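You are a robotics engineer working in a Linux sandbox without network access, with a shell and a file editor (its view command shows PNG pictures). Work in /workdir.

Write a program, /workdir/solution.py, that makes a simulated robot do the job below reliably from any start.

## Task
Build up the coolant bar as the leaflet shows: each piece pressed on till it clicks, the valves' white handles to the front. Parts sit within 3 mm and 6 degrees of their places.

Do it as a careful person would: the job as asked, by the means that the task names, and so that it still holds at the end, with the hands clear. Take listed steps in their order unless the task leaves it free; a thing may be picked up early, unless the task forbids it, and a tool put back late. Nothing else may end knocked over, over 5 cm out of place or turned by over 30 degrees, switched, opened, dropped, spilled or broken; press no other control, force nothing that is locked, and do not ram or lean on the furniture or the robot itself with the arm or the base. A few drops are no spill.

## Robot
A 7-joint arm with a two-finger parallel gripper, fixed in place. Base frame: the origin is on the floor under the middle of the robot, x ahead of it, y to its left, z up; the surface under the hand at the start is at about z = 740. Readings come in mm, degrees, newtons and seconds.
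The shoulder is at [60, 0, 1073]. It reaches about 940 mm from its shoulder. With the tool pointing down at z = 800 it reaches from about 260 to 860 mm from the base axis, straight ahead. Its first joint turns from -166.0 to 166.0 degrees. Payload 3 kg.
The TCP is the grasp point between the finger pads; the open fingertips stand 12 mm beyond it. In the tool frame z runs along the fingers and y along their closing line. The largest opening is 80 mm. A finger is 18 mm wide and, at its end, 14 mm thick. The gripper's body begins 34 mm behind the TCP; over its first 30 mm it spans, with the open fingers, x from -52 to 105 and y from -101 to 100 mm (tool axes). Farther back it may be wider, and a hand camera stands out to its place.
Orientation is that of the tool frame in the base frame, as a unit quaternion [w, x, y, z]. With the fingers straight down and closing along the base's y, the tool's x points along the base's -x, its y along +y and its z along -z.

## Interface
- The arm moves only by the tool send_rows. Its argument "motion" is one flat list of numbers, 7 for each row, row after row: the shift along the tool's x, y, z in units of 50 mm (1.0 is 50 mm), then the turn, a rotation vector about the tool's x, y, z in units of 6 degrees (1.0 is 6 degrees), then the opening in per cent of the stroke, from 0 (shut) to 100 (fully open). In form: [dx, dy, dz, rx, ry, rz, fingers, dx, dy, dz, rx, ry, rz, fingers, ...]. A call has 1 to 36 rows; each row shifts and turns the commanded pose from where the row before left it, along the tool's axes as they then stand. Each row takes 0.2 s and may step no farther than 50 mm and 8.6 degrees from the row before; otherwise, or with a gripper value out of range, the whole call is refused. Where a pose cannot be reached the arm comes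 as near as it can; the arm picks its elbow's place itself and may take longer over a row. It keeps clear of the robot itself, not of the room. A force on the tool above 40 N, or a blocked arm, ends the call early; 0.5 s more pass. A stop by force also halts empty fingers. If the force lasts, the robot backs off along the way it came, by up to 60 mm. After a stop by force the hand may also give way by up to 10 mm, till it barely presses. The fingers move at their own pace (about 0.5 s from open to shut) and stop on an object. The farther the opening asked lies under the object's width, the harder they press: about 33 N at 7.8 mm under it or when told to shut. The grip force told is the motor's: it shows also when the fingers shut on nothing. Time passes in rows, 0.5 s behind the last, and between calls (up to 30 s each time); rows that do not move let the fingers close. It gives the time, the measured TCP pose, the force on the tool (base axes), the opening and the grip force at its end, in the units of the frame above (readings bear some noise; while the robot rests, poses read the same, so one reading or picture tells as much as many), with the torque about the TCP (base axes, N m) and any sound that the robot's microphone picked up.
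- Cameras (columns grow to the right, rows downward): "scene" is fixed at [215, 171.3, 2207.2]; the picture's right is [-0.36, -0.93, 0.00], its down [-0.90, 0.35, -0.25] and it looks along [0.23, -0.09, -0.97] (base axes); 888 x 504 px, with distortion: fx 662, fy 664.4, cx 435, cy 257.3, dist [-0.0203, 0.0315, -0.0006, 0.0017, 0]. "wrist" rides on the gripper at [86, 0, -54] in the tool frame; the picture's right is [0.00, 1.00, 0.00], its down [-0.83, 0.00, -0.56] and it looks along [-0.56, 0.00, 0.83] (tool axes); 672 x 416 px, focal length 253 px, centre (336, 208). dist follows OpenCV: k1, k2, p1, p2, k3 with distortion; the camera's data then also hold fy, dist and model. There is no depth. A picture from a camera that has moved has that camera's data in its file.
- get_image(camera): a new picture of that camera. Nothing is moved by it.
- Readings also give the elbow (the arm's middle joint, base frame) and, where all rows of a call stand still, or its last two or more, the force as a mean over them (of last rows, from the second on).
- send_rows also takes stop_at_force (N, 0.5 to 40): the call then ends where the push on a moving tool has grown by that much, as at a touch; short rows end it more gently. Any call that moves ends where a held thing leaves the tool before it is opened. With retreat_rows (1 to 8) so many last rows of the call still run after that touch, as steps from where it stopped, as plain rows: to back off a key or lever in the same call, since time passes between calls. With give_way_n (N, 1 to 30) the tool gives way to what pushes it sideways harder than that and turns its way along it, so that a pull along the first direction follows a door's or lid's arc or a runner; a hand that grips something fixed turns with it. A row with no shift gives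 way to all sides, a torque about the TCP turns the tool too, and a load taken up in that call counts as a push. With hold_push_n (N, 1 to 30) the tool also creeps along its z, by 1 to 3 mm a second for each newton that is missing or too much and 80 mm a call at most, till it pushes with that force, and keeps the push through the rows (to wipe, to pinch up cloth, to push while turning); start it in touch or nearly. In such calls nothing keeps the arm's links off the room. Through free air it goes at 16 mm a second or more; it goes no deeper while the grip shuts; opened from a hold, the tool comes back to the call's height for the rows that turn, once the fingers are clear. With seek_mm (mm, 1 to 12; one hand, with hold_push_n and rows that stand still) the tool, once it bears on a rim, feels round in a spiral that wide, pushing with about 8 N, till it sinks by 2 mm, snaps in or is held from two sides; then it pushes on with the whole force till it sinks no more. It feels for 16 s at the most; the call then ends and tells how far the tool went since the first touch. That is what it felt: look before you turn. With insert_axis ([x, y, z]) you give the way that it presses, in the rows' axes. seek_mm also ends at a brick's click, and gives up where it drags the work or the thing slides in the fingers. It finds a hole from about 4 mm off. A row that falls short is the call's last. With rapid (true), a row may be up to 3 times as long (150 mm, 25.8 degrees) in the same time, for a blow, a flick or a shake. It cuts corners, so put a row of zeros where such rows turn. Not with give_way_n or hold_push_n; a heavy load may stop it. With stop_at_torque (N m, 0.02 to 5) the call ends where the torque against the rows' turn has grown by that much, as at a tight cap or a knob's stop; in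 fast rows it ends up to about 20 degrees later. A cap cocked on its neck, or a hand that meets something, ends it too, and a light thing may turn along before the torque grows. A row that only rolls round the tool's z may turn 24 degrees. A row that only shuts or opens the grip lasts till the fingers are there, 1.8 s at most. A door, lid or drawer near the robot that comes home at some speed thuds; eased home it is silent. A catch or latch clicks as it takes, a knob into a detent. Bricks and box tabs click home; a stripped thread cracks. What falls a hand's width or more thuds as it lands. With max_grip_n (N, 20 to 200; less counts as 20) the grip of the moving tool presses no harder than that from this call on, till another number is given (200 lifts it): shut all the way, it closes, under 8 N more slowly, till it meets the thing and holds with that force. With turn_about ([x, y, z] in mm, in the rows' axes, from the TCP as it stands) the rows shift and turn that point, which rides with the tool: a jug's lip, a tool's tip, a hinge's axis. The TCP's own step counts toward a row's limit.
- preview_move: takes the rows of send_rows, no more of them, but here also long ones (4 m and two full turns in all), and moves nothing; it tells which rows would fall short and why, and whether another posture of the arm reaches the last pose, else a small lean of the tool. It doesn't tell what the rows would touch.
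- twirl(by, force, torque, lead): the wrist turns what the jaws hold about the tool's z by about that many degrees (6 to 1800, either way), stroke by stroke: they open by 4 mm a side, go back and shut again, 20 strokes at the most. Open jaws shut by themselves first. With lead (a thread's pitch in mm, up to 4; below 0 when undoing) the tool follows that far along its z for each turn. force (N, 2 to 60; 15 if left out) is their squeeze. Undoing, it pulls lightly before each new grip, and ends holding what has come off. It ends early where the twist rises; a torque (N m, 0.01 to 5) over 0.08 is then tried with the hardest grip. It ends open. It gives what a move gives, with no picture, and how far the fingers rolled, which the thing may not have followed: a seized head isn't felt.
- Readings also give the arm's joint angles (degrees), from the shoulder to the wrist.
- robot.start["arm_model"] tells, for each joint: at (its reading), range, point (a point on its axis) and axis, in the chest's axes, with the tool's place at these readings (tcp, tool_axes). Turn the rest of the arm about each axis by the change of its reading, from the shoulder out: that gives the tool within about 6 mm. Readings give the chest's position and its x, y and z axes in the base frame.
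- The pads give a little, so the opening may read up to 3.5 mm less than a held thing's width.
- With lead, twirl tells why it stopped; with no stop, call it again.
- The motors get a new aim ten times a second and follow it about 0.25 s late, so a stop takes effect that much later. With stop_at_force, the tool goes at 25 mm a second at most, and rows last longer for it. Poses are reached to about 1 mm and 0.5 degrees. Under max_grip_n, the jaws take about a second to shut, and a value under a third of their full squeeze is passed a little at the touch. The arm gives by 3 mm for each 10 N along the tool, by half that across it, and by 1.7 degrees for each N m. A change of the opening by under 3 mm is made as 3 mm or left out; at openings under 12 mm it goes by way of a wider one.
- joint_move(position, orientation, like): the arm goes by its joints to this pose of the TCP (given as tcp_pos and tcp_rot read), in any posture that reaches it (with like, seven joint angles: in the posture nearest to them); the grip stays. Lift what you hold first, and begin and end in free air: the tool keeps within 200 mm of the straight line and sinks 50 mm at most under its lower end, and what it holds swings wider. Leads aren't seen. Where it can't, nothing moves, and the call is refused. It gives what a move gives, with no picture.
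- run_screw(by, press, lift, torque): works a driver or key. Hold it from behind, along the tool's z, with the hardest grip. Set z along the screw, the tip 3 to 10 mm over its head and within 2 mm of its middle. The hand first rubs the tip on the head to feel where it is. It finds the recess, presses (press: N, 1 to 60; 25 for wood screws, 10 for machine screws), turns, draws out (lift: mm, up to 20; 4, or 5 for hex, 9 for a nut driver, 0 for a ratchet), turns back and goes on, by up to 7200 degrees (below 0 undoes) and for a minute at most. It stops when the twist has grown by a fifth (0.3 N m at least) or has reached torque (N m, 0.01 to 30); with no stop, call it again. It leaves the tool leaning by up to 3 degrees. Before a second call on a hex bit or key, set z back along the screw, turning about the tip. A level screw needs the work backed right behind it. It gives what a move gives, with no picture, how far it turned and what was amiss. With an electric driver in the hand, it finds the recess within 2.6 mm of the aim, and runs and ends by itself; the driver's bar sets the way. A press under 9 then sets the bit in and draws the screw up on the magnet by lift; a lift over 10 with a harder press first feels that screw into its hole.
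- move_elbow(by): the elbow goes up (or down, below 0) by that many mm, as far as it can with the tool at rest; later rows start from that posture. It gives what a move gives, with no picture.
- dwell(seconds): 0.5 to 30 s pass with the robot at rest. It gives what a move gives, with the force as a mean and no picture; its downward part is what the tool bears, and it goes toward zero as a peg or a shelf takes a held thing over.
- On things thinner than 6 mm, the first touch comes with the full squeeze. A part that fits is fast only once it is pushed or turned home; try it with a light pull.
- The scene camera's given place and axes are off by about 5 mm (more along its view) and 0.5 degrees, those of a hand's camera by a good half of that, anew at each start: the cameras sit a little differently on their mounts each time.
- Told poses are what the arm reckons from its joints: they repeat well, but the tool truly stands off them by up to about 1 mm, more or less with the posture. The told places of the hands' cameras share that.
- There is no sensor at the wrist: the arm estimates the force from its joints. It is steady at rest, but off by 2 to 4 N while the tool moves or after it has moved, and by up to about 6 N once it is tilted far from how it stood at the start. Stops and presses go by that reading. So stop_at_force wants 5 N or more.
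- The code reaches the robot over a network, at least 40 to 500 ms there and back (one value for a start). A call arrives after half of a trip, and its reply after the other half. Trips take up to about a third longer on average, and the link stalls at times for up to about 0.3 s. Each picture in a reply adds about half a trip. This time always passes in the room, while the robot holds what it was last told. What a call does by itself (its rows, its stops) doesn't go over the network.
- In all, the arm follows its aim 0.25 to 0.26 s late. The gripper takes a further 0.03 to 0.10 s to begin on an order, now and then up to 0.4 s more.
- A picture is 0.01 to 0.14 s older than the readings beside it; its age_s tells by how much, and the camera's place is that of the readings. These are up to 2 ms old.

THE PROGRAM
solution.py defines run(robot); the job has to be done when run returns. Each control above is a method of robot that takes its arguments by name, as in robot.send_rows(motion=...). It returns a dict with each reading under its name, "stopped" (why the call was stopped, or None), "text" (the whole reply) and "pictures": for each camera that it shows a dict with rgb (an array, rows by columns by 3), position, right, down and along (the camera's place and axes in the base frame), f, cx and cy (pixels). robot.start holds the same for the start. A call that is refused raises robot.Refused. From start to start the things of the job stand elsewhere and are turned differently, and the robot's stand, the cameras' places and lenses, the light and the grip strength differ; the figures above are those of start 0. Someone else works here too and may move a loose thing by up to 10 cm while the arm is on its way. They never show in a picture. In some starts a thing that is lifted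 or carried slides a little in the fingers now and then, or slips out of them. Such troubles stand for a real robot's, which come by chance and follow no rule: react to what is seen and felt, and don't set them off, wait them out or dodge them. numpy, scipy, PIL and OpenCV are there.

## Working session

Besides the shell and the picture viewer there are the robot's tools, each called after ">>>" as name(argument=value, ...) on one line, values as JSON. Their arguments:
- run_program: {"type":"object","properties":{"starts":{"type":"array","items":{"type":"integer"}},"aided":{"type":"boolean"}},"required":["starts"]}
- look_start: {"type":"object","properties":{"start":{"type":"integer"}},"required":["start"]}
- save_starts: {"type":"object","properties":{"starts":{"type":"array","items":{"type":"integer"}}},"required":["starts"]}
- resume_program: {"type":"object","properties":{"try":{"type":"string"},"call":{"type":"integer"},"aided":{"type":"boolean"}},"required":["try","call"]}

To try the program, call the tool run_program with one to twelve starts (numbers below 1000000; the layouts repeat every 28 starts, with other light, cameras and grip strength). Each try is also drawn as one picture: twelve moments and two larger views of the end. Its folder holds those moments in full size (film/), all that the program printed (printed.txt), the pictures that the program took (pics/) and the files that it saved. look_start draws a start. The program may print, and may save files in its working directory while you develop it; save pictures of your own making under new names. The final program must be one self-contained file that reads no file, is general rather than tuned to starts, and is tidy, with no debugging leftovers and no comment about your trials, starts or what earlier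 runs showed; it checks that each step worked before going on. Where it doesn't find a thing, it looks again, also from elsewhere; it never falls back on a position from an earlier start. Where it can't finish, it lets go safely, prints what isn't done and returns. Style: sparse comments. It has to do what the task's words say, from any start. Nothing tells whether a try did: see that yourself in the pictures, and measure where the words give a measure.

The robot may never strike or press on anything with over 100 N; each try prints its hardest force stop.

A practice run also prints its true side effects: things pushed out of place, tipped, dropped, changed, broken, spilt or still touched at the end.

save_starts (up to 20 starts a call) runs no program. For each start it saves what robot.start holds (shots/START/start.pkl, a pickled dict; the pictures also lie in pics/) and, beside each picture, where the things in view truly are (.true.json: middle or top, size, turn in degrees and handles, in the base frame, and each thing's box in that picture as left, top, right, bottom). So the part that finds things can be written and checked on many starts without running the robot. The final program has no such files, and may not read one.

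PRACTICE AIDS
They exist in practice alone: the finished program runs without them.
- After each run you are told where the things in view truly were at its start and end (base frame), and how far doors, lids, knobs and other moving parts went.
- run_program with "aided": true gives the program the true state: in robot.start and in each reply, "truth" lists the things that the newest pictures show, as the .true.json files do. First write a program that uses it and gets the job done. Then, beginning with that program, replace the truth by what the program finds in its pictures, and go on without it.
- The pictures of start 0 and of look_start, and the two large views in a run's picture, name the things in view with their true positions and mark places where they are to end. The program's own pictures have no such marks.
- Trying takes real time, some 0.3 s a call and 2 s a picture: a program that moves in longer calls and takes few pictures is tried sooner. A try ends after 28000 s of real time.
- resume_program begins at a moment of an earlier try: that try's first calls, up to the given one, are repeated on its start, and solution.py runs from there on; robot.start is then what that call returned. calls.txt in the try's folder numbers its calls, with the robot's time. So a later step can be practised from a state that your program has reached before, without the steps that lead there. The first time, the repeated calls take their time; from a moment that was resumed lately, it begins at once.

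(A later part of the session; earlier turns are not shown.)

```bash
cd /workdir; ls -la . src dev runs shots v; cat src/a_base.py
```

```text
.:
total 44
drwxr-xr-x  9 agent agent 4096 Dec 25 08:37 .
drwxr-xr-x 22 root  root  4096 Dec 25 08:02 ..
drwxr-xr-x  2 agent agent 4096 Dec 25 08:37 dev
drwxr-xr-x  2 agent agent 4096 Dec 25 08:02 pics
drwxr-xr-x  7 agent agent 4096 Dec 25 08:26 runs
drwxr-xr-x 20 agent agent 4096 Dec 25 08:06 shots
-rw-r--r--  1 agent agent 6068 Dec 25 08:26 solution.py
drwxr-xr-x  2 agent agent 4096 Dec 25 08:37 src
drwxr-xr-x  3 agent agent 4096 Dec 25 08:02 start0
drwxr-xr-x  2 agent agent 4096 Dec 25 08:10 v

dev:
total 36
drwxr-xr-x 2 agent agent 4096 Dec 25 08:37 .
drwxr-xr-x 9 agent agent 4096 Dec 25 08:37 ..
-rw-r--r-- 1 agent agent 3177 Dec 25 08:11 ba.py
-rw-r--r-- 1 agent agent  109 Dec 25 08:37 colstat.py
-rw-r--r-- 1 agent agent 1959 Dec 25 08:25 handfit.py
-rw-r--r-- 1 agent agent  590 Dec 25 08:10 mont.py
-rw-r--r-- 1 agent agent  508 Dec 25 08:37 t_kin.py
-rw-r--r-- 1 agent agent 2461 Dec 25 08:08 x_base.py
-rw-r--r-- 1 agent agent 1329 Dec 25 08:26 x_more.py

runs:
total 28
drwxr-xr-x 7 agent agent 4096 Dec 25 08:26 .
drwxr-xr-x 9 agent agent 4096 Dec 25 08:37 ..
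drwxr-xr-x 4 agent agent 4096 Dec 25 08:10 003_start0
drwxr-xr-x 4 agent agent 4096 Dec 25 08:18 004_start0
drwxr-xr-x 4 agent agent 4096 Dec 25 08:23 005_start0
drwxr-xr-x 4 agent agent 4096 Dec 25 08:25 006_start14
drwxr-xr-x 4 agent agent 4096 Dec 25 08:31 007_start0

shots:
total 80
drwxr-xr-x 20 agent agent 4096 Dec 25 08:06 .
drwxr-xr-x  9 agent agent 4096 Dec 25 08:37 ..
drwxr-xr-x  3 agent agent 4096 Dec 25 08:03 0
drwxr-xr-x  3 agent agent 4096 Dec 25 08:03 1
drwxr-xr-x  3 agent agent 4096 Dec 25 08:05 10
drwxr-xr-x  3 agent agent 4096 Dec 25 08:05 11
drwxr-xr-x  3 agent agent 4096 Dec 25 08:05 12
drwxr-xr-x  3 agent agent 4096 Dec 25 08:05 13
drwxr-xr-x  3 agent agent 4096 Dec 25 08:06 14
drwxr-xr-x  3 agent agent 4096 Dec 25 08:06 15
drwxr-xr-x  3 agent agent 4096 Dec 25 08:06 16
drwxr-xr-x  3 agent agent 4096 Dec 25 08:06 17
drwxr-xr-x  3 agent agent 4096 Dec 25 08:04 2
drwxr-xr-x  3 agent agent 4096 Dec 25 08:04 3
drwxr-xr-x  3 agent agent 4096 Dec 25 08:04 4
drwxr-xr-x  3 agent agent 4096 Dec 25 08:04 5
drwxr-xr-x  3 agent agent 4096 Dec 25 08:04 6
drwxr-xr-x  3 agent agent 4096 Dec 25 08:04 7
drwxr-xr-x  3 agent agent 4096 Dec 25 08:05 8
drwxr-xr-x  3 agent agent 4096 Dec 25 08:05 9

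src:
total 16
drwxr-xr-x 2 agent agent 4096 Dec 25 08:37 .
drwxr-xr-x 9 agent agent 4096 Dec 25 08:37 ..
-rw-r--r-- 1 agent agent 6835 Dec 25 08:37 a_base.py

v:
total 25212
drwxr-xr-x 2 agent agent    4096 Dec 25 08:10 .
drwxr-xr-x 9 agent agent    4096 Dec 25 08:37 ..
-rw-r--r-- 1 agent agent 3114497 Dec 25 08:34 m.png
-rw-r--r-- 1 agent agent 3647494 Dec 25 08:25 m1.png
-rw-r--r-- 1 agent agent 3232530 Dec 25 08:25 m2.png
-rw-r--r-- 1 agent agent 3742106 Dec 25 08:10 m3.png
-rw-r--r-- 1 agent agent 3378837 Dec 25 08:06 sc0.png
-rw-r--r-- 1 agent agent 3707676 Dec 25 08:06 sc1.png
-rw-r--r-- 1 agent agent 3687942 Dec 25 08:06 sc2.png
-rw-r--r-- 1 agent agent 1277962 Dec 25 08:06 z.png
"""Builds up the coolant bar: cap, valves, pipes and nozzles, in the leaflet's order.

Lengths are in mm and angles in degrees. A pose is a 4 x 4 matrix in the base frame.
"""
import itertools

import cv2
import numpy as np
from scipy import ndimage
from scipy.spatial.transform import Rotation

BENCH = 740.0
EX, EY, EZ = np.eye(3)


class Trouble(Exception):
    """A step did not work out."""


# ---------------------------------------------------------------- geometry

def unit(v):
    v = np.asarray(v, float)
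    return v / np.maximum(np.linalg.norm(v, axis=-1, keepdims=True), 1e-12)


def turn(axis, degrees):
    angle = np.radians(np.asarray(degrees, float))
    return Rotation.from_rotvec(unit(axis) * angle[..., None]).as_matrix()


def pose(R=np.eye(3), p=(0, 0, 0)):
    R, p = np.asarray(R, float), np.asarray(p, float)
    T = np.zeros(np.broadcast_shapes(R.shape[:-2], p.shape[:-1]) + (4, 4))
    T[..., :3, :3], T[..., :3, 3], T[..., 3, 3] = R, p, 1
    return T


def inverse(T):
    R = np.swapaxes(T[..., :3, :3], -1, -2)
    return pose(R, -(R @ T[..., :3, 3:])[..., 0])


def apply(T, points):
    points = np.asarray(points, float)
    if points.ndim == 1:
        return T[..., :3, :3] @ points + T[..., :3, 3]
    return points @ np.swapaxes(T[..., :3, :3], -1, -2) + T[..., None, :3, 3]


def shifted(T, by):
    return pose(T[..., :3, :3], T[..., :3, 3] + by)


def turned(T, R, about):
    return pose(R, about - R @ about) @ T


def twist(x):
    """Pose from a shift and a rotation vector in degrees."""
    return pose(Rotation.from_rotvec(x[3:], degrees=True).as_matrix(), x[:3])


def rotvec(R):
    return Rotation.from_matrix(R).as_rotvec(degrees=True)


def apart(A, B):
    """Distance and angle between two poses."""
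    return np.linalg.norm(A[:3, 3] - B[:3, 3]), np.linalg.norm(rotvec(A[:3, :3].T @ B[:3, :3]))


def angle(a, b):
    return np.degrees(np.arccos(np.clip((unit(a) * unit(b)).sum(-1), -1, 1)))


def heading(v):
    return np.degrees(np.arctan2(v[..., 1], v[..., 0]))


def level(degrees):
    a = np.radians(np.asarray(degrees, float))
    return np.stack([np.cos(a), np.sin(a), 0 * a], -1)


def wrap(degrees):
    return (degrees + 180) % 360 - 180


def swing(a, b):
    """The smallest rotation that takes direction a to direction b."""
    return turn(np.cross(a, b) + 1e-9 * EX, angle(a, b))


def line(A, B, mm, degrees=6):
    """Poses from A (left out) to B, in even steps."""
    shift, rot = apart(A, B)
    t = np.linspace(0, 1, int(max(1, np.ceil(shift / mm), np.ceil(rot / degrees))) + 1)[1:, None]
    steps = Rotation.from_rotvec(t * rotvec(A[:3, :3].T @ B[:3, :3]), degrees=True).as_matrix()
    return pose(A[:3, :3] @ steps, A[:3, 3] + t * (B[:3, 3] - A[:3, 3]))


def corners(x, y, z):
    return np.array(list(itertools.product(x, y, z)), float)


# ---------------------------------------------------------------- kinematics

SHOULDER = np.array([60.0, 0.0, 1073.0])
JOINT_LOW = np.array([-164.0, -99, -164, 6, -164, -33, -209])
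JOINT_HIGH = np.array([164.0, 99, 164, 174, 164, 179, 119])
JOINT_SIGN = np.array([1, 1, 1, -1, 1, -1, 1])
JOINT_ZERO = np.array([0, 0, 0, 0, 0, 180, 45])
LINKS = [(0, 0, 0), (0, -90, 0), (0, 90, 316), (82.5, 90, 0), (-82.5, -90, 384), (0, 90, 0), (88, 90, 0)]
TOOL = pose(turn(EZ, 135), (0, 0, 207))


def link_frames(q):
    """Frames of the seven links, then of the tool, for joint readings q."""
    theta = np.radians(np.asarray(q, float) * JOINT_SIGN + JOINT_ZERO)
    T, frames = pose(p=SHOULDER), []
    for i, (a, alpha, d) in enumerate(LINKS):
        c, s = np.cos(theta[..., i]), np.sin(theta[..., i])
        ca, sa = np.cos(np.radians(alpha)), np.sin(np.radians(alpha))
        step = np.zeros(c.shape + (4, 4))
        step[..., 0, 0], step[..., 0, 1] = c, -s
        step[..., 1, 0], step[..., 1, 1], step[..., 1, 2] = s * ca, c * ca, -sa
        step[..., 2, 0], step[..., 2, 1], step[..., 2, 2] = s * sa, c * sa, ca
        step[..., :, 3] = a, -sa * d, ca * d, 1
        T = T @ step
        frames.append(T)
    return frames + [T @ TOOL]


def tool_pose(q):
    return link_frames(q)[-1]


def joint_room(q):
    return np.minimum(q - JOINT_LOW, JOINT_HIGH - q).min(-1)


def postures(T):
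    """Joint readings that reach tool pose T, sampled along the last joint."""
    T7 = T @ inverse(TOOL)
    q7 = np.radians(np.tile(np.arange(-160, 161, 2.0), 2))
    branch = np.repeat([1, -1], len(q7) // 2)
    x6 = np.cos(q7)[:, None] * T7[:3, 0] - np.sin(q7)[:, None] * T7[:3, 1]
    y6 = -T7[:3, 2]
    back = SHOULDER - (T7[:3, 3] - 88 * x6)
    upper, fore = np.hypot(316, 82.5), np.hypot(384, 82.5)
    with np.errstate(invalid="ignore"):
        q4 = np.arccos((upper ** 2 + fore ** 2 - (back ** 2).sum(1)) / (2 * upper * fore))
        q4 += np.arctan2(384, 82.5) + np.arctan2(316, 82.5) - 2 * np.pi
        across = 82.5 - 82.5 * np.cos(q4) - 316 * np.sin(q4)
        along = 82.5 * np.sin(q4) - 316 * np.cos(q4) - 384
        bx, by = (back * x6).sum(1), back @ y6
        q6 = np.arctan2(bx, by) + branch * np.arccos(along / np.hypot(bx, by))
    z5 = np.sin(q6)[:, None] * x6 + np.cos(q6)[:, None] * y6
    x5 = np.cos(q6)[:, None] * x6 - np.sin(q6)[:, None] * y6
    y5 = np.cross(z5, x5)
    q5 = np.arctan2(-(back * y5).sum(1) / across, (back * x5).sum(1) / across)
    x4 = np.cos(q5)[:, None] * x5 - np.sin(q5)[:, None] * y5
    x3 = np.cos(q4)[:, None] * x4 - np.sin(q4)[:, None] * z5
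    z3 = np.sin(q4)[:, None] * x4 + np.cos(q4)[:, None] * z5
    y3 = np.cross(z3, x3)
    found = []
    for s in (1, -1):
        q1, q2 = np.arctan2(s * z3[:, 1], s * z3[:, 0]), s * np.arccos(np.clip(z3[:, 2], -1, 1))
        q3 = np.arctan2(s * y3[:, 2], -s * x3[:, 2])
        found.append((np.degrees(np.c_[q1, q2, q3, q4, q5, q6, q7]) - JOINT_ZERO) * JOINT_SIGN)
    q = np.concatenate(found)
    q[:, 5] = wrap(q[:, 5])
    q = q[np.isfinite(q).all(1)]
    return q[joint_room(q) > 0]


def follow(q, path):
    """Joint readings along a path of tool poses, or None where the arm would fall short."""
    track = []
    for T in path:
        before = q
        for _ in range(8):
            frames = link_frames(q)
            tool = frames[-1]
            miss = np.r_[(T - tool)[:3, 3] / 300, np.radians(rotvec(T[:3, :3] @ tool[:3, :3].T))]
            if np.abs(miss).max() < 1e-3:
                break
            axes = np.array([F[:3, 2] for F in frames[:7]]) * JOINT_SIGN[:, None]
            arms = tool[:3, 3] - np.array([F[:3, 3] for F in frames[:7]])
            J = np.c_[np.cross(axes, arms) / 300, axes].T
            q = q + np.degrees(J.T @ np.linalg.solve(J @ J.T + 2e-4 * np.eye(6), miss))
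        else:
            return None
        if joint_room(q) < 3 or q[3] < 36 or np.abs(q - before).max() > 25:
            return None
        track.append(q)
    return np.array(track)
```

```bash
cd /workdir; cat dev/x_base.py dev/x_more.py dev/mont.py; cat solution.py | tail -120
```

```text
import numpy as np, pickle, time, os
from scipy.spatial.transform import Rotation as Rot
def q2R(q): return Rot.from_quat([q[1],q[2],q[3],q[0]]).as_matrix()
def R2q(R):
    q=Rot.from_matrix(R).as_quat(); return [float(q[3]),float(q[0]),float(q[1]),float(q[2])]
def unit(v): v=np.asarray(v,float); return v/np.linalg.norm(v)
def tool(az,tilt,roll=0):
    # tool leaning outward along azimuth az, camera toward the robot at roll 0
    R=np.array([[-1,0,0],[0,1,0],[0,0,-1.]])
    return Rot.from_euler('z',az,degrees=True).as_matrix()@Rot.from_euler('y',-tilt,degrees=True).as_matrix()@R@Rot.from_euler('z',roll,degrees=True).as_matrix()
class A:
    def __init__(s,robot):
        s.r=robot; s.last=robot.start; s.p=np.array(s.last['tcp_pos']); s.R=q2R(s.last['tcp_rot']); s.g=100; s.shots=[]
    def rows(s,p,R,step=40,g=None):
        g=s.g if g is None else g
        rv=Rot.from_matrix(s.R.T@R).as_rotvec(); d=np.asarray(p,float)-s.p
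        n=int(max(1,np.ceil(np.linalg.norm(d)/step),np.ceil(np.degrees(np.linalg.norm(rv))/8)))
        out=[];Rc=s.R
        for i in range(n):
            out.append(list(Rc.T@d/n/50)+list(np.degrees(rv)/n/6)+[g]); Rc=Rc@Rot.from_rotvec(rv/n).as_matrix()
        return out
    def send(s,rows,**k):
        for i in range(0,len(rows),36):
            s.last=s.r.send_rows(motion=[float(x) for r in rows[i:i+36] for x in r],**k)
        return s.last
    def sync(s): s.p=np.array(s.last['tcp_pos']); s.R=q2R(s.last['tcp_rot'])
    def go(s,p,R=None,step=40,g=None,**k):
        R=s.R if R is None else R
        if g is not None: s.g=g
        o=s.send(s.rows(p,R,step),**k); s.p=np.array(p,float); s.R=R
        e=np.array(o['tcp_pos'])-s.p; er=np.degrees(Rot.from_matrix(R.T@q2R(o['tcp_rot'])).as_rotvec())
        print('go',np.round(p,1),'err',e.round(1),er.round(2),'stopped',o['stopped'],'F',o['force'],'w',o['width'],list(o.get('pictures',{})), 't',o['time'])
        if o['stopped'] or np.linalg.norm(e)>5: print(o['text']); s.sync()
        return o
    def grip(s,g):
        s.g=g; o=s.send([[0]*6+[g]]*3); print('grip',o['width'],o['grasp_force'],o['force']); return o
    def shot(s,name,cam='wrist'):
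        o=s.r.get_image(camera=cam); o=dict(o); o['name']=name; s.shots.append(o)
        pickle.dump(s.shots,open('shots.pkl','wb')); return o
    def look(s,name,t,d,R):
        ax=R@np.array([-0.5627,0,0.8267]); p=np.asarray(t,float)-ax*d-R@np.array([86,0,-54.])
        s.go(p,R); return s.shot(name)
def frame(t):
    return t
class B(A):
    def settle(s,p,n=2):
        for i in range(n):
            e=np.array(p)-s.last['tcp_pos']
            if np.linalg.norm(e)<0.35: break
            t=s.p+e; s.send(s.rows(t,s.R)); s.p=t
        print('  settled',(np.array(s.last['tcp_pos'])-p).round(1))
    def truth(s,n,name,cam='wrist'):
        o=s.shot(name,cam); T=[t for t in o['truth'] if t['name'] in n]
        for t in T: print('   TRUTH',name,t['name'],t['centre'],'yaw',t['yaw'],'tilt',t['tilt'])
        return T[0] if T else None
    def press(s,p,fmax=32,step=2.0,maxn=22):
        f0=np.array(s.last['force'])
        for i in range(maxn):
            e=np.array(p)-s.last['tcp_pos']; t=s.p+[0.7*e[0],0.7*e[1],-step]
            o=s.send(s.rows(t,s.R,step=1)); s.p=t
            h=[l for l in o['text'].split('\n') if l.startswith('heard')]
            print('  ',(np.array(o['tcp_pos'])-p).round(1),o['force'],o['ft_torque'],o['width'],h)
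            if o['stopped']: s.sync(); print(o['stopped']); return False
            if h:
                print(o.keys()); return True
            if o['force'][2]>fmax: return False
    def unload(s,p):
        t=s.p.copy(); t[2]=s.last['tcp_pos'][2]; s.send(s.rows(t,s.R,step=3)); s.p=t
        s.settle([p[0],p[1],s.last['tcp_pos'][2]]); print('  unloaded',s.last['force'])
import sys,pickle,cv2,numpy as np
S=pickle.load(open(sys.argv[1]+'/shots.pkl','rb'))
names=sys.argv[2].split(','); cols=int(sys.argv[3]); z=float(sys.argv[4]); rot=len(sys.argv)>5
D={s['name']:s for s in S}
ims=[]
for n in names:
    im=list(D[n]['pictures'].values())[0]['rgb'][:,:,::-1]
    if rot: im=im[::-1,::-1]
    im=cv2.resize(im,(int(672*z),int(416*z)),interpolation=cv2.INTER_CUBIC); cv2.putText(im,n,(5,20),0,.7,(0,255,255),2); ims.append(im)
while len(ims)%cols: ims.append(ims[0]*0)
cv2.imwrite('v/m.png',np.vstack([np.hstack(ims[i:i+cols]) for i in range(0,len(ims),cols)]))
import numpy as np, pickle, time, os
from scipy.spatial.transform import Rotation as Rot
def q2R(q): return Rot.from_quat([q[1],q[2],q[3],q[0]]).as_matrix()
def R2q(R):
    q=Rot.from_matrix(R).as_quat(); return [float(q[3]),float(q[0]),float(q[1]),float(q[2])]
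def unit(v): v=np.asarray(v,float); return v/np.linalg.norm(v)
def tool(az,tilt,roll=0):
    # tool leaning outward along azimuth az, camera toward the robot at roll 0
    R=np.array([[-1,0,0],[0,1,0],[0,0,-1.]])
    return Rot.from_euler('z',az,degrees=True).as_matrix()@Rot.from_euler('y',-tilt,degrees=True).as_matrix()@R@Rot.from_euler('z',roll,degrees=True).as_matrix()
class A:
    def __init__(s,robot):
        s.r=robot; s.last=robot.start; s.p=np.array(s.last['tcp_pos']); s.R=q2R(s.last['tcp_rot']); s.g=100; s.shots=[]
    def rows(s,p,R,step=40,g=None):
        g=s.g if g is None else g
        rv=Rot.from_matrix(s.R.T@R).as_rotvec(); d=np.asarray(p,float)-s.p
        n=int(max(1,np.ceil(np.linalg.norm(d)/step),np.ceil(np.degrees(np.linalg.norm(rv))/8)))
        out=[];Rc=s.R
        for i in range(n):
            out.append(list(Rc.T@d/n/50)+list(np.degrees(rv)/n/6)+[g]); Rc=Rc@Rot.from_rotvec(rv/n).as_matrix()
        return out
    def send(s,rows,**k):
        for i in range(0,len(rows),36):
            s.last=s.r.send_rows(motion=[float(x) for r in rows[i:i+36] for x in r],**k)
        return s.last
    def sync(s): s.p=np.array(s.last['tcp_pos']); s.R=q2R(s.last['tcp_rot'])
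    def go(s,p,R=None,step=40,g=None,**k):
        R=s.R if R is None else R
        if g is not None: s.g=g
        o=s.send(s.rows(p,R,step),**k); s.p=np.array(p,float); s.R=R
        e=np.array(o['tcp_pos'])-s.p; er=np.degrees(Rot.from_matrix(R.T@q2R(o['tcp_rot'])).as_rotvec())
        print('go',np.round(p,1),'err',e.round(1),er.round(2),'stopped',o['stopped'],'F',o['force'],'w',o['width'],list(o.get('pictures',{})), 't',o['time'])
        if o['stopped'] or np.linalg.norm(e)>5: print(o['text']); s.sync()
        return o
    def grip(s,g):
        s.g=g; o=s.send([[0]*6+[g]]*3); print('grip',o['width'],o['grasp_force'],o['force']); return o
    def shot(s,name,cam='wrist'):
        o=s.r.get_image(camera=cam); o=dict(o); o['name']=name; s.shots.append(o)
        pickle.dump(s.shots,open('shots.pkl','wb')); return o
    def look(s,name,t,d,R):
        ax=R@np.array([-0.5627,0,0.8267]); p=np.asarray(t,float)-ax*d-R@np.array([86,0,-54.])
        s.go(p,R); return s.shot(name)
def frame(t):
    return t
class B(A):
    def settle(s,p,n=2):
        for i in range(n):
            e=np.array(p)-s.last['tcp_pos']
            if np.linalg.norm(e)<0.35: break
            t=s.p+e; s.send(s.rows(t,s.R)); s.p=t
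        print('  settled',(np.array(s.last['tcp_pos'])-p).round(1))
    def truth(s,n,name,cam='wrist'):
        o=s.shot(name,cam); T=[t for t in o['truth'] if t['name'] in n]
        for t in T: print('   TRUTH',name,t['name'],t['centre'],'yaw',t['yaw'],'tilt',t['tilt'])
        return T[0] if T else None
    def press(s,p,fmax=32,step=2.0,maxn=22):
        f0=np.array(s.last['force'])
        for i in range(maxn):
            e=np.array(p)-s.last['tcp_pos']; t=s.p+[0.7*e[0],0.7*e[1],-step]
            o=s.send(s.rows(t,s.R,step=1)); s.p=t
            h=[l for l in o['text'].split('\n') if l.startswith('heard')]
            print('  ',(np.array(o['tcp_pos'])-p).round(1),o['force'],o['ft_torque'],o['width'],h)
            if o['stopped']: s.sync(); print(o['stopped']); return False
            if h:
                print(o.keys()); return True
            if o['force'][2]>fmax: return False
    def unload(s,p):
        t=s.p.copy(); t[2]=s.last['tcp_pos'][2]; s.send(s.rows(t,s.R,step=3)); s.p=t
        s.settle([p[0],p[1],s.last['tcp_pos'][2]]); print('  unloaded',s.last['force'])
def run(robot):
    a=B(robot)
    T={t['name']:t for t in robot.start['truth']}
    up=np.array([0,0,1.])
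    def pick(n,p,R,hi=960,g=55):
        p=np.array(p,float)
        a.go([p[0],p[1],hi],R,g=g); a.go(p-R[:,2]*30,R); a.go(p,R,step=10); a.settle(p)
        a.truth(n,n+'_pre'); a.grip(0); a.truth(n,n+'_grip')
        a.go(p+30*up,R,step=10); a.go([p[0],p[1],hi],R); return a.truth(n,n+'_lift')
    def over(n,p,R,hi=960):
        p=np.array(p,float)
        a.go([a.p[0],a.p[1],hi]); a.go([p[0],p[1],hi],R); a.go(p+18*up,R); a.settle(p+18*up); a.truth(n,n+'_above'); a.go(p+8*up,R,step=3); return p
    def leave(n,hi=960,others=''):
        a.grip(55); a.go(a.p-a.R[:,2]*30); a.truth(n+others,n+'_done'); a.go([a.p[0],a.p[1],hi])
    def axis(n):
        t=T[n]; h=np.radians(t['yaw']-90); return list(np.array(t['centre'][:2])-8*np.array([np.cos(h),np.sin(h)]))
    RED,GRN,YEL=[594.4,96.7],[594.4,-33.2],[594.5,-98.2]
    n='red valve'; pick(n,axis(n)+[786],tool(13,0),920); p=over(n,RED+[825],tool(70,0),920); a.press(p); a.unload(p); a.truth(n,'snap')
    for k in range(6,-1,-1):
        o=a.go(a.p,tool(10*k,0)); print(o['ft_torque'])
    a.settle([p[0],p[1],a.last['tcp_pos'][2]]); a.truth(n,'twisted'); leave(n,920)
    n='yellow valve'; pick(n,axis(n)+[786],tool(25,0),920); p=over(n,YEL+[825],tool(0,0),920); a.press(p,fmax=4,step=1.5); a.unload(p); a.grip(55); a.truth(n,'loose')
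    a.grip(0); a.truth(n,'again'); a.press(p); a.unload(p); leave(n,920)
    a.go([600,-200,1000])
    n='medium jointed pipe'; pick(n,[632,30.5,812],tool(0,0),980); p=over(n,YEL+[836+72],tool(0,0),980); a.press(p); a.unload(p); leave(n,1000,'yellow valve')
    n='long jointed pipe'; pick(n,[705,-330.5,867],tool(0,0),1090); p=over(n,RED+[836+115],tool(0,0),1090); a.press(p); a.unload(p); leave(n,1090,'red valve')
    n='rose nozzle'; pick(n,[690,-174.5,773],tool(-60,0),1090,g=65); p=over(n,YEL+[922+33],tool(0,0),1090); a.press(p); a.unload(p); leave(n,1090,'yellow valve medium jointed pipe')
    # lying valve: socket toward the robot, top along -17 degrees
    n='green valve'; ax=np.array([np.cos(np.radians(-17)),np.sin(np.radians(-17)),0])
    a.go([400,200,1090]); a.look('gv',[480,252,750],180,tool(0,-30))
    a.go([400,200,1090],tool(0,0)); a.shot('end','scene')
```

View /workdir/start0/pics/000_scene.png

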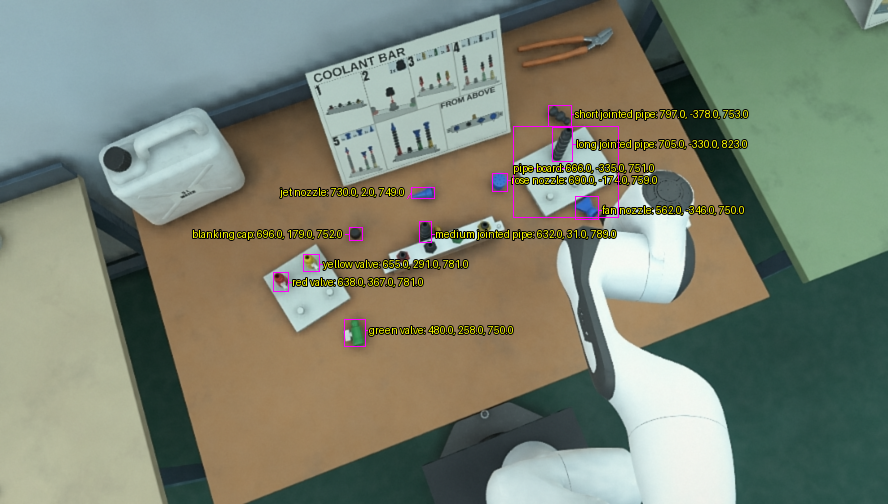

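```bash
cd /workdir; python3 - <<'E'
import pickle,json
for s in [0,10]:
    S=pickle.load(open(f'shots/{s}/start.pkl','rb'))
    if s==0: print(S.keys()); print(S['text'][:3000])
    for t in json.load(open(f'shots/{s}/pics/000_scene.true.json')): print(t)
E
python3 dev/mont.py runs/003_start0 mid,bar,bar2,gv,rv,cap,fan,rose,long 3 1
```

```text
dict_keys(['stopped', 'text', 'time', 'tcp_pos', 'tcp_rot', 'force', 'ft_torque', 'width', 'grasp_force', 'joint angles', 'elbow', 'chest position', 'chest axes', 'pictures', 'arm_model'])
time: 0.0
tcp_pos: [397.8, -237.8, 1087.1]
tcp_rot: [0.0, 0.002, 1.0, 0.0]
force: [0.0, 0.0, 0.0]
ft_torque: [0.0, 0.0, 0.0]
width: 79.9
grasp_force: 0.1
joint angles: [-11.4, -26.2, -21.7, 141.0, -10.4, 63.9, -26.2]
elbow: [-15.0, -15.9, 1389.8]
chest position: [-0.1, -0.1, 1073.0]
chest axes: [[1.0, 0.0, 0.0], [0.0, 1.0, 0.0], [0.0, 0.0, 1.0]]
time_s
things
time_s
things
```

View /workdir/v/m.png

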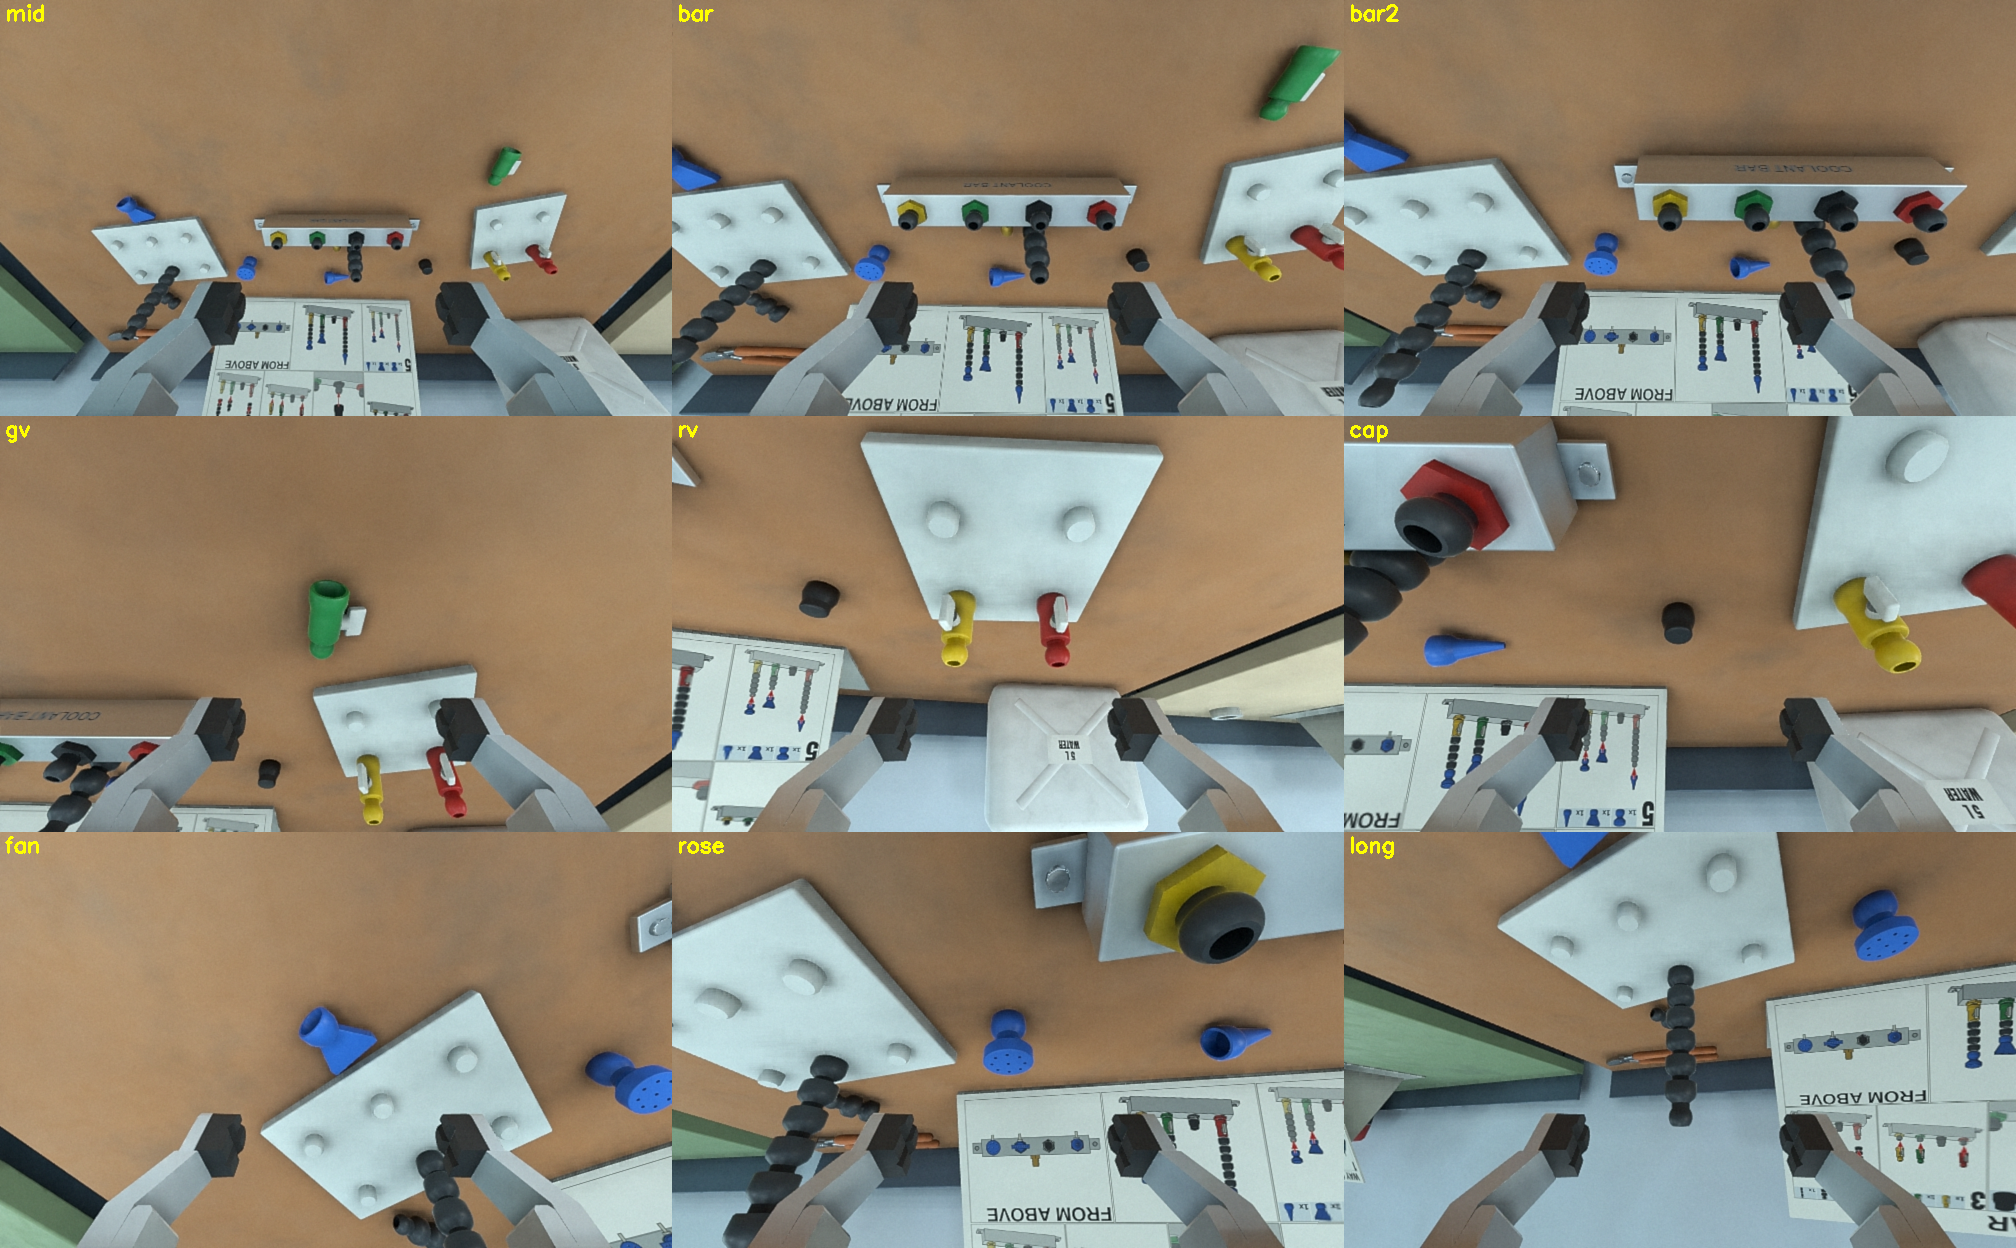

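```bash
cd /workdir; python3 - <<'E'
import pickle,json,numpy as np
for s in range(18):
    T={}
    for c in ['scene','wrist']:
        for t in json.load(open(f'shots/{s}/pics/000_{c}.true.json'))['things']: T[t['name']]=t
    if s==0:
        for t in T.values(): print(t)
    print('--',s)
    print('; '.join(f"{n.split()[0][:4]}{n.split()[-1][:1]} {t.get('centre',t.get('top'))} y{t.get('yaw')} t{t.get('tilt')}".replace('.0','').replace(', ',',') for n,t in T.items()))
E
```

```text
{'name': 'blanking cap', 'centre': [696.0, 179.0, 752.0], 'size': [26.0, 26.0, 24.0], 'yaw': -42.0, 'tilt': 0, 'foot_top_z': [740.0, 764.0], 'box': [522, 246, 540, 261]}
{'name': 'red valve', 'centre': [638.0, 367.0, 781.0], 'size': [26.0, 42.0, 57.0], 'yaw': -77.0, 'tilt': 0, 'foot_top_z': [752.0, 809.0], 'box': [629, 231, 672, 259]}
{'name': 'green valve', 'centre': [480.0, 258.0, 750.0], 'size': [26.0, 42.0, 57.0], 'yaw': 73.0, 'tilt': 93, 'foot_top_z': [730.0, 769.0], 'box': [614, 139, 658, 176]}
{'name': 'yellow valve', 'centre': [655.0, 291.0, 781.0], 'size': [26.0, 42.0, 57.0], 'yaw': -65.0, 'tilt': 0, 'foot_top_z': [752.0, 809.0], 'box': [588, 238, 625, 265]}
{'name': 'long jointed pipe', 'centre': [705.0, -330.0, 823.0], 'size': [26.0, 26.0, 141.0], 'yaw': -82.0, 'tilt': 0, 'foot_top_z': [752.0, 893.0], 'box': [277, 253, 299, 320]}
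{'name': 'short jointed pipe', 'centre': [797.0, -378.0, 753.0], 'size': [26.0, 26.0, 55.0], 'yaw': -61.0, 'tilt': 91, 'foot_top_z': [734.0, 771.0], 'box': [267, 276, 282, 295]}
{'name': 'medium jointed pipe', 'centre': [632.0, 31.0, 789.0], 'size': [26.0, 26.0, 98.0], 'yaw': 129.0, 'tilt': 0, 'foot_top_z': [740.0, 838.0], 'box': [465, 233, 498, 266]}
{'name': 'jet nozzle', 'centre': [730.0, 2.0, 749.0], 'size': [26.0, 26.0, 50.0], 'yaw': 16.0, 'tilt': 105, 'foot_top_z': [726.0, 773.0], 'box': [431, 259, 454, 271]}
{'name': 'fan nozzle', 'centre': [562.0, -346.0, 750.0], 'size': [42.0, 26.0, 46.0], 'yaw': 105.0, 'tilt': 104, 'foot_top_z': [732.0, 768.0], 'box': [266, 186, 293, 212]}
{'name': 'rose nozzle', 'centre': [690.0, -174.0, 759.0], 'size': [34.0, 34.0, 38.0], 'yaw': 39.0, 'tilt': 0, 'foot_top_z': [740.0, 778.0], 'box': [359, 244, 376, 266]}
{'name': 'pipe board', 'centre': [666.0, -335.0, 751.0], 'size': [200.0, 150.0, 23.0], 'yaw': -82.0, 'tilt': 0, 'foot_top_z': [740.0, 763.0], 'box': [230, 205, 342, 272]}
-- 0
blanc [696,179,752] y-42 t0; redv [638,367,781] y-77 t0; greev [480,258,750] y73 t93; yellv [655,291,781] y-65 t0; longp [705,-330,823] y-82 t0; shorp [797,-378,753] y-61 t91; medip [632,31,789] y129 t0; jetn [730,2,749] y16 t105; fann [562,-346,750] y105 t104; rosen [690,-174,759] y39 t0; pipeb [666,-335,751] y-82 t0
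-- 1
blanc [663,463,752] y97 t0; redv [664,389,765] y57 t93; greev [577,288,781] y-93 t0; yellv [656,297,781] y-69 t0; longp [655,-260,823] y-90 t0; shorp [516,-125,753] y-118 t90; medip [674,144,753] y26 t90; jetn [552,-396,749] y-50 t105; fann [539,109,750] y79 t104; rosen [740,-273,759] y144 t0; pipeb [615,-260,751] y-90 t0
-- 2
blanc [129,658,752] y90 t0; redv [276,837,781] y-66 t0; greev [199,705,755] y-163 t112; yellv [308,766,781] y-54 t0; longp [643,294,823] y-41 t0; shorp [587,407,753] y30 t90; medip [509,334,753] y-67 t90; jetn [802,206,749] y26 t105; fann [769,335,750] y70 t104; rosen [513,217,755] y135 t82
-- 3
blanc [487,610,752] y151 t0; redv [318,747,781] y-50 t0; greev [224,623,750] y61 t93; yellv [444,632,750] y156 t93; longp [740,343,823] y-47 t0; shorp [832,385,753] y105 t90; medip [580,529,753] y90 t90; jetn [798,418,749] y124 t105; fann [673,157,750] y-58 t104; rosen [533,297,759] y-2 t0; valvb [319,697,751] y-50 t0; leafl [582,774,873] y-43 t0
-- 4
blanc [303,841,752] y125 t0; redv [357,728,781] y-41 t0; greev [214,596,750] y-161 t93; yellv [416,677,781] y-29 t0; longp [798,282,823] y-54 t0; shorp [726,442,753] y-31 t90; medip [507,363,753] y113 t90; jetn [656,177,749] y67 t105; fann [491,428,750] y-124 t104; rosen [626,396,759] y-13 t180; pipeb [765,259,751] y-54 t0
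-- 5
blanc [484,364,752] y-123 t0; redv [359,680,761] y111 t93; greev [285,484,750] y-146 t93; yellv [476,590,750] y159 t93; longp [789,179,823] y-56 t0; shorp [698,310,753] y-175 t90; medip [770,9,753] y179 t90; jetn [858,272,749] y38 t105; fann [787,305,750] y-52 t104; rosen [520,227,759] y-151 t0
-- 6
blanc [607,-397,752] y163 t0; redv [629,-306,765] y103 t94; greev [474,-183,750] y149 t93; yellv [566,-355,781] y-137 t0; longp [170,-634,823] y-133 t0; shorp [50,-552,753] y149 t90; medip [329,-361,753] y114 t90; jetn [224,-522,749] y132 t104; fann [397,-518,750] y-88 t104; rosen [279,-586,759] y-124 t0; pipeb [141,-606,751] y-133 t0
-- 7
blanc [367,725,752] y81 t0; redv [88,791,781] y-22 t0; greev [127,689,781] y-34 t0; yellv [160,762,781] y-10 t0; longp [702,412,823] y-47 t0; shorp [734,263,753] y-55 t90; medip [542,529,753] y108 t90; jetn [632,570,749] y26 t105; fann [503,297,750] y-76 t104; rosen [812,354,755] y64 t82; valvb [111,747,751] y-22 t0
-- 8
blanc [325,803,752] y-67 t0; redv [374,743,764] y35 t94; greev [283,551,750] y-38 t93; yellv [376,691,781] y-52 t0; longp [848,292,823] y-44 t0; shorp [805,257,765] y-167 t90; medip [593,274,753] y-39 t90; jetn [612,444,749] y122 t105; fann [491,369,750] y-153 t104; rosen [787,153,756] y-50 t82; valvb [330,712,751] y-64 t0
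-- 9
blanc [880,311,752] y122 t0; redv [694,162,781] y-127 t0; greev [563,154,761] y-86 t94; yellv [635,103,765] y163 t94; longp [759,-341,823] y-87 t0; shorp [797,-485,753] y14 t90; medip [692,-203,753] y-119 t90; jetn [838,-240,749] y-62 t105; fann [803,-119,750] y88 t104; rosen [561,-439,759] y-80 t180; valvb [645,151,751] y-127 t0
-- 10
blanc [215,786,752] y-96 t0; redv [215,632,765] y-117 t94; greev [227,526,781] y-54 t0; yellv [283,583,781] y-30 t0; longp [718,279,823] y-45 t0; shorp [539,272,753] y-51 t90; medip [561,312,757] y-150 t101; jetn [827,201,749] y-154 t105; fann [772,151,750] y-155 t104; rosen [626,166,759] y99 t0; valvb [232,586,751] y-42 t0; leafl [525,710,873] y-53 t0
-- 11
blanc [329,588,752] y149 t0; redv [349,806,781] y-64 t0; greev [267,697,757] y-116 t109; yellv [384,737,781] y-52 t0; longp [725,288,823] y-47 t0; shorp [629,186,753] y96 t90; medip [552,582,753] y-35 t90; jetn [630,366,754] y44 t86; fann [851,237,750] y-138 t104; rosen [771,103,759] y16 t180
-- 12
blanc [441,540,752] y63 t0; redv [307,671,761] y151 t93; greev [202,574,750] y163 t93; yellv [347,581,781] y-65 t0; longp [871,252,823] y-42 t0; shorp [630,185,753] y-164 t90; medip [803,256,765] y90 t90; jetn [553,494,749] y91 t104; fann [436,395,750] y130 t104; rosen [607,232,759] y155 t0; valvb [307,612,751] y-77 t0
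-- 13
blanc [661,329,752] y-112 t0; redv [701,499,765] y-130 t94; greev [483,499,750] y114 t93; yellv [689,440,781] y-89 t0; longp [739,-79,823] y-85 t0; shorp [500,-55,753] y-99 t90; medip [818,-169,753] y36 t90; jetn [578,-191,749] y-100 t105; fann [525,228,750] y97 t104; rosen [601,-17,759] y-4 t0
-- 14
blanc [401,570,764] y-16 t0; redv [328,663,781] y-17 t0; greev [375,514,754] y-31 t109; yellv [403,641,781] y-5 t0; longp [800,229,823] y-19 t0; shorp [751,417,753] y-63 t90; medip [625,226,753] y-12 t90; jetn [622,469,749] y114 t105; fann [665,227,752] y19 t93; rosen [545,299,759] y8 t0
-- 15
blanc [642,29,752] y71 t0; redv [681,226,781] y-64 t0; greev [462,116,750] y-179 t93; yellv [701,163,765] y-169 t94; longp [653,-426,823] y-91 t0; shorp [566,-328,765] y-138 t90; medip [652,-261,753] y136 t90; jetn [534,-267,749] y11 t105; fann [493,-467,750] y-9 t104; rosen [730,-495,759] y144 t0; valvb [668,178,751] y-64 t0
-- 16
blanc [228,530,752] y104 t0; redv [242,721,781] y-11 t0; greev [301,628,781] y-23 t0; yellv [318,706,781] y1 t0; longp [731,190,823] y-45 t0; shorp [698,107,765] y-155 t90; medip [491,357,753] y119 t90; jetn [574,280,749] y-96 t105; fann [596,502,750] y-143 t104; rosen [639,314,759] y-89 t0
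-- 17
blanc [404,452,752] y-149 t0; redv [305,720,781] y-58 t0; greev [278,614,781] y-70 t0; yellv [347,654,781] y-46 t0; longp [749,280,823] y-32 t0; shorp [636,118,753] y126 t90; medip [861,191,757] y12 t101; jetn [569,498,749] y116 t105; fann [499,297,750] y115 t104; rosen [576,211,759] y8 t0
```

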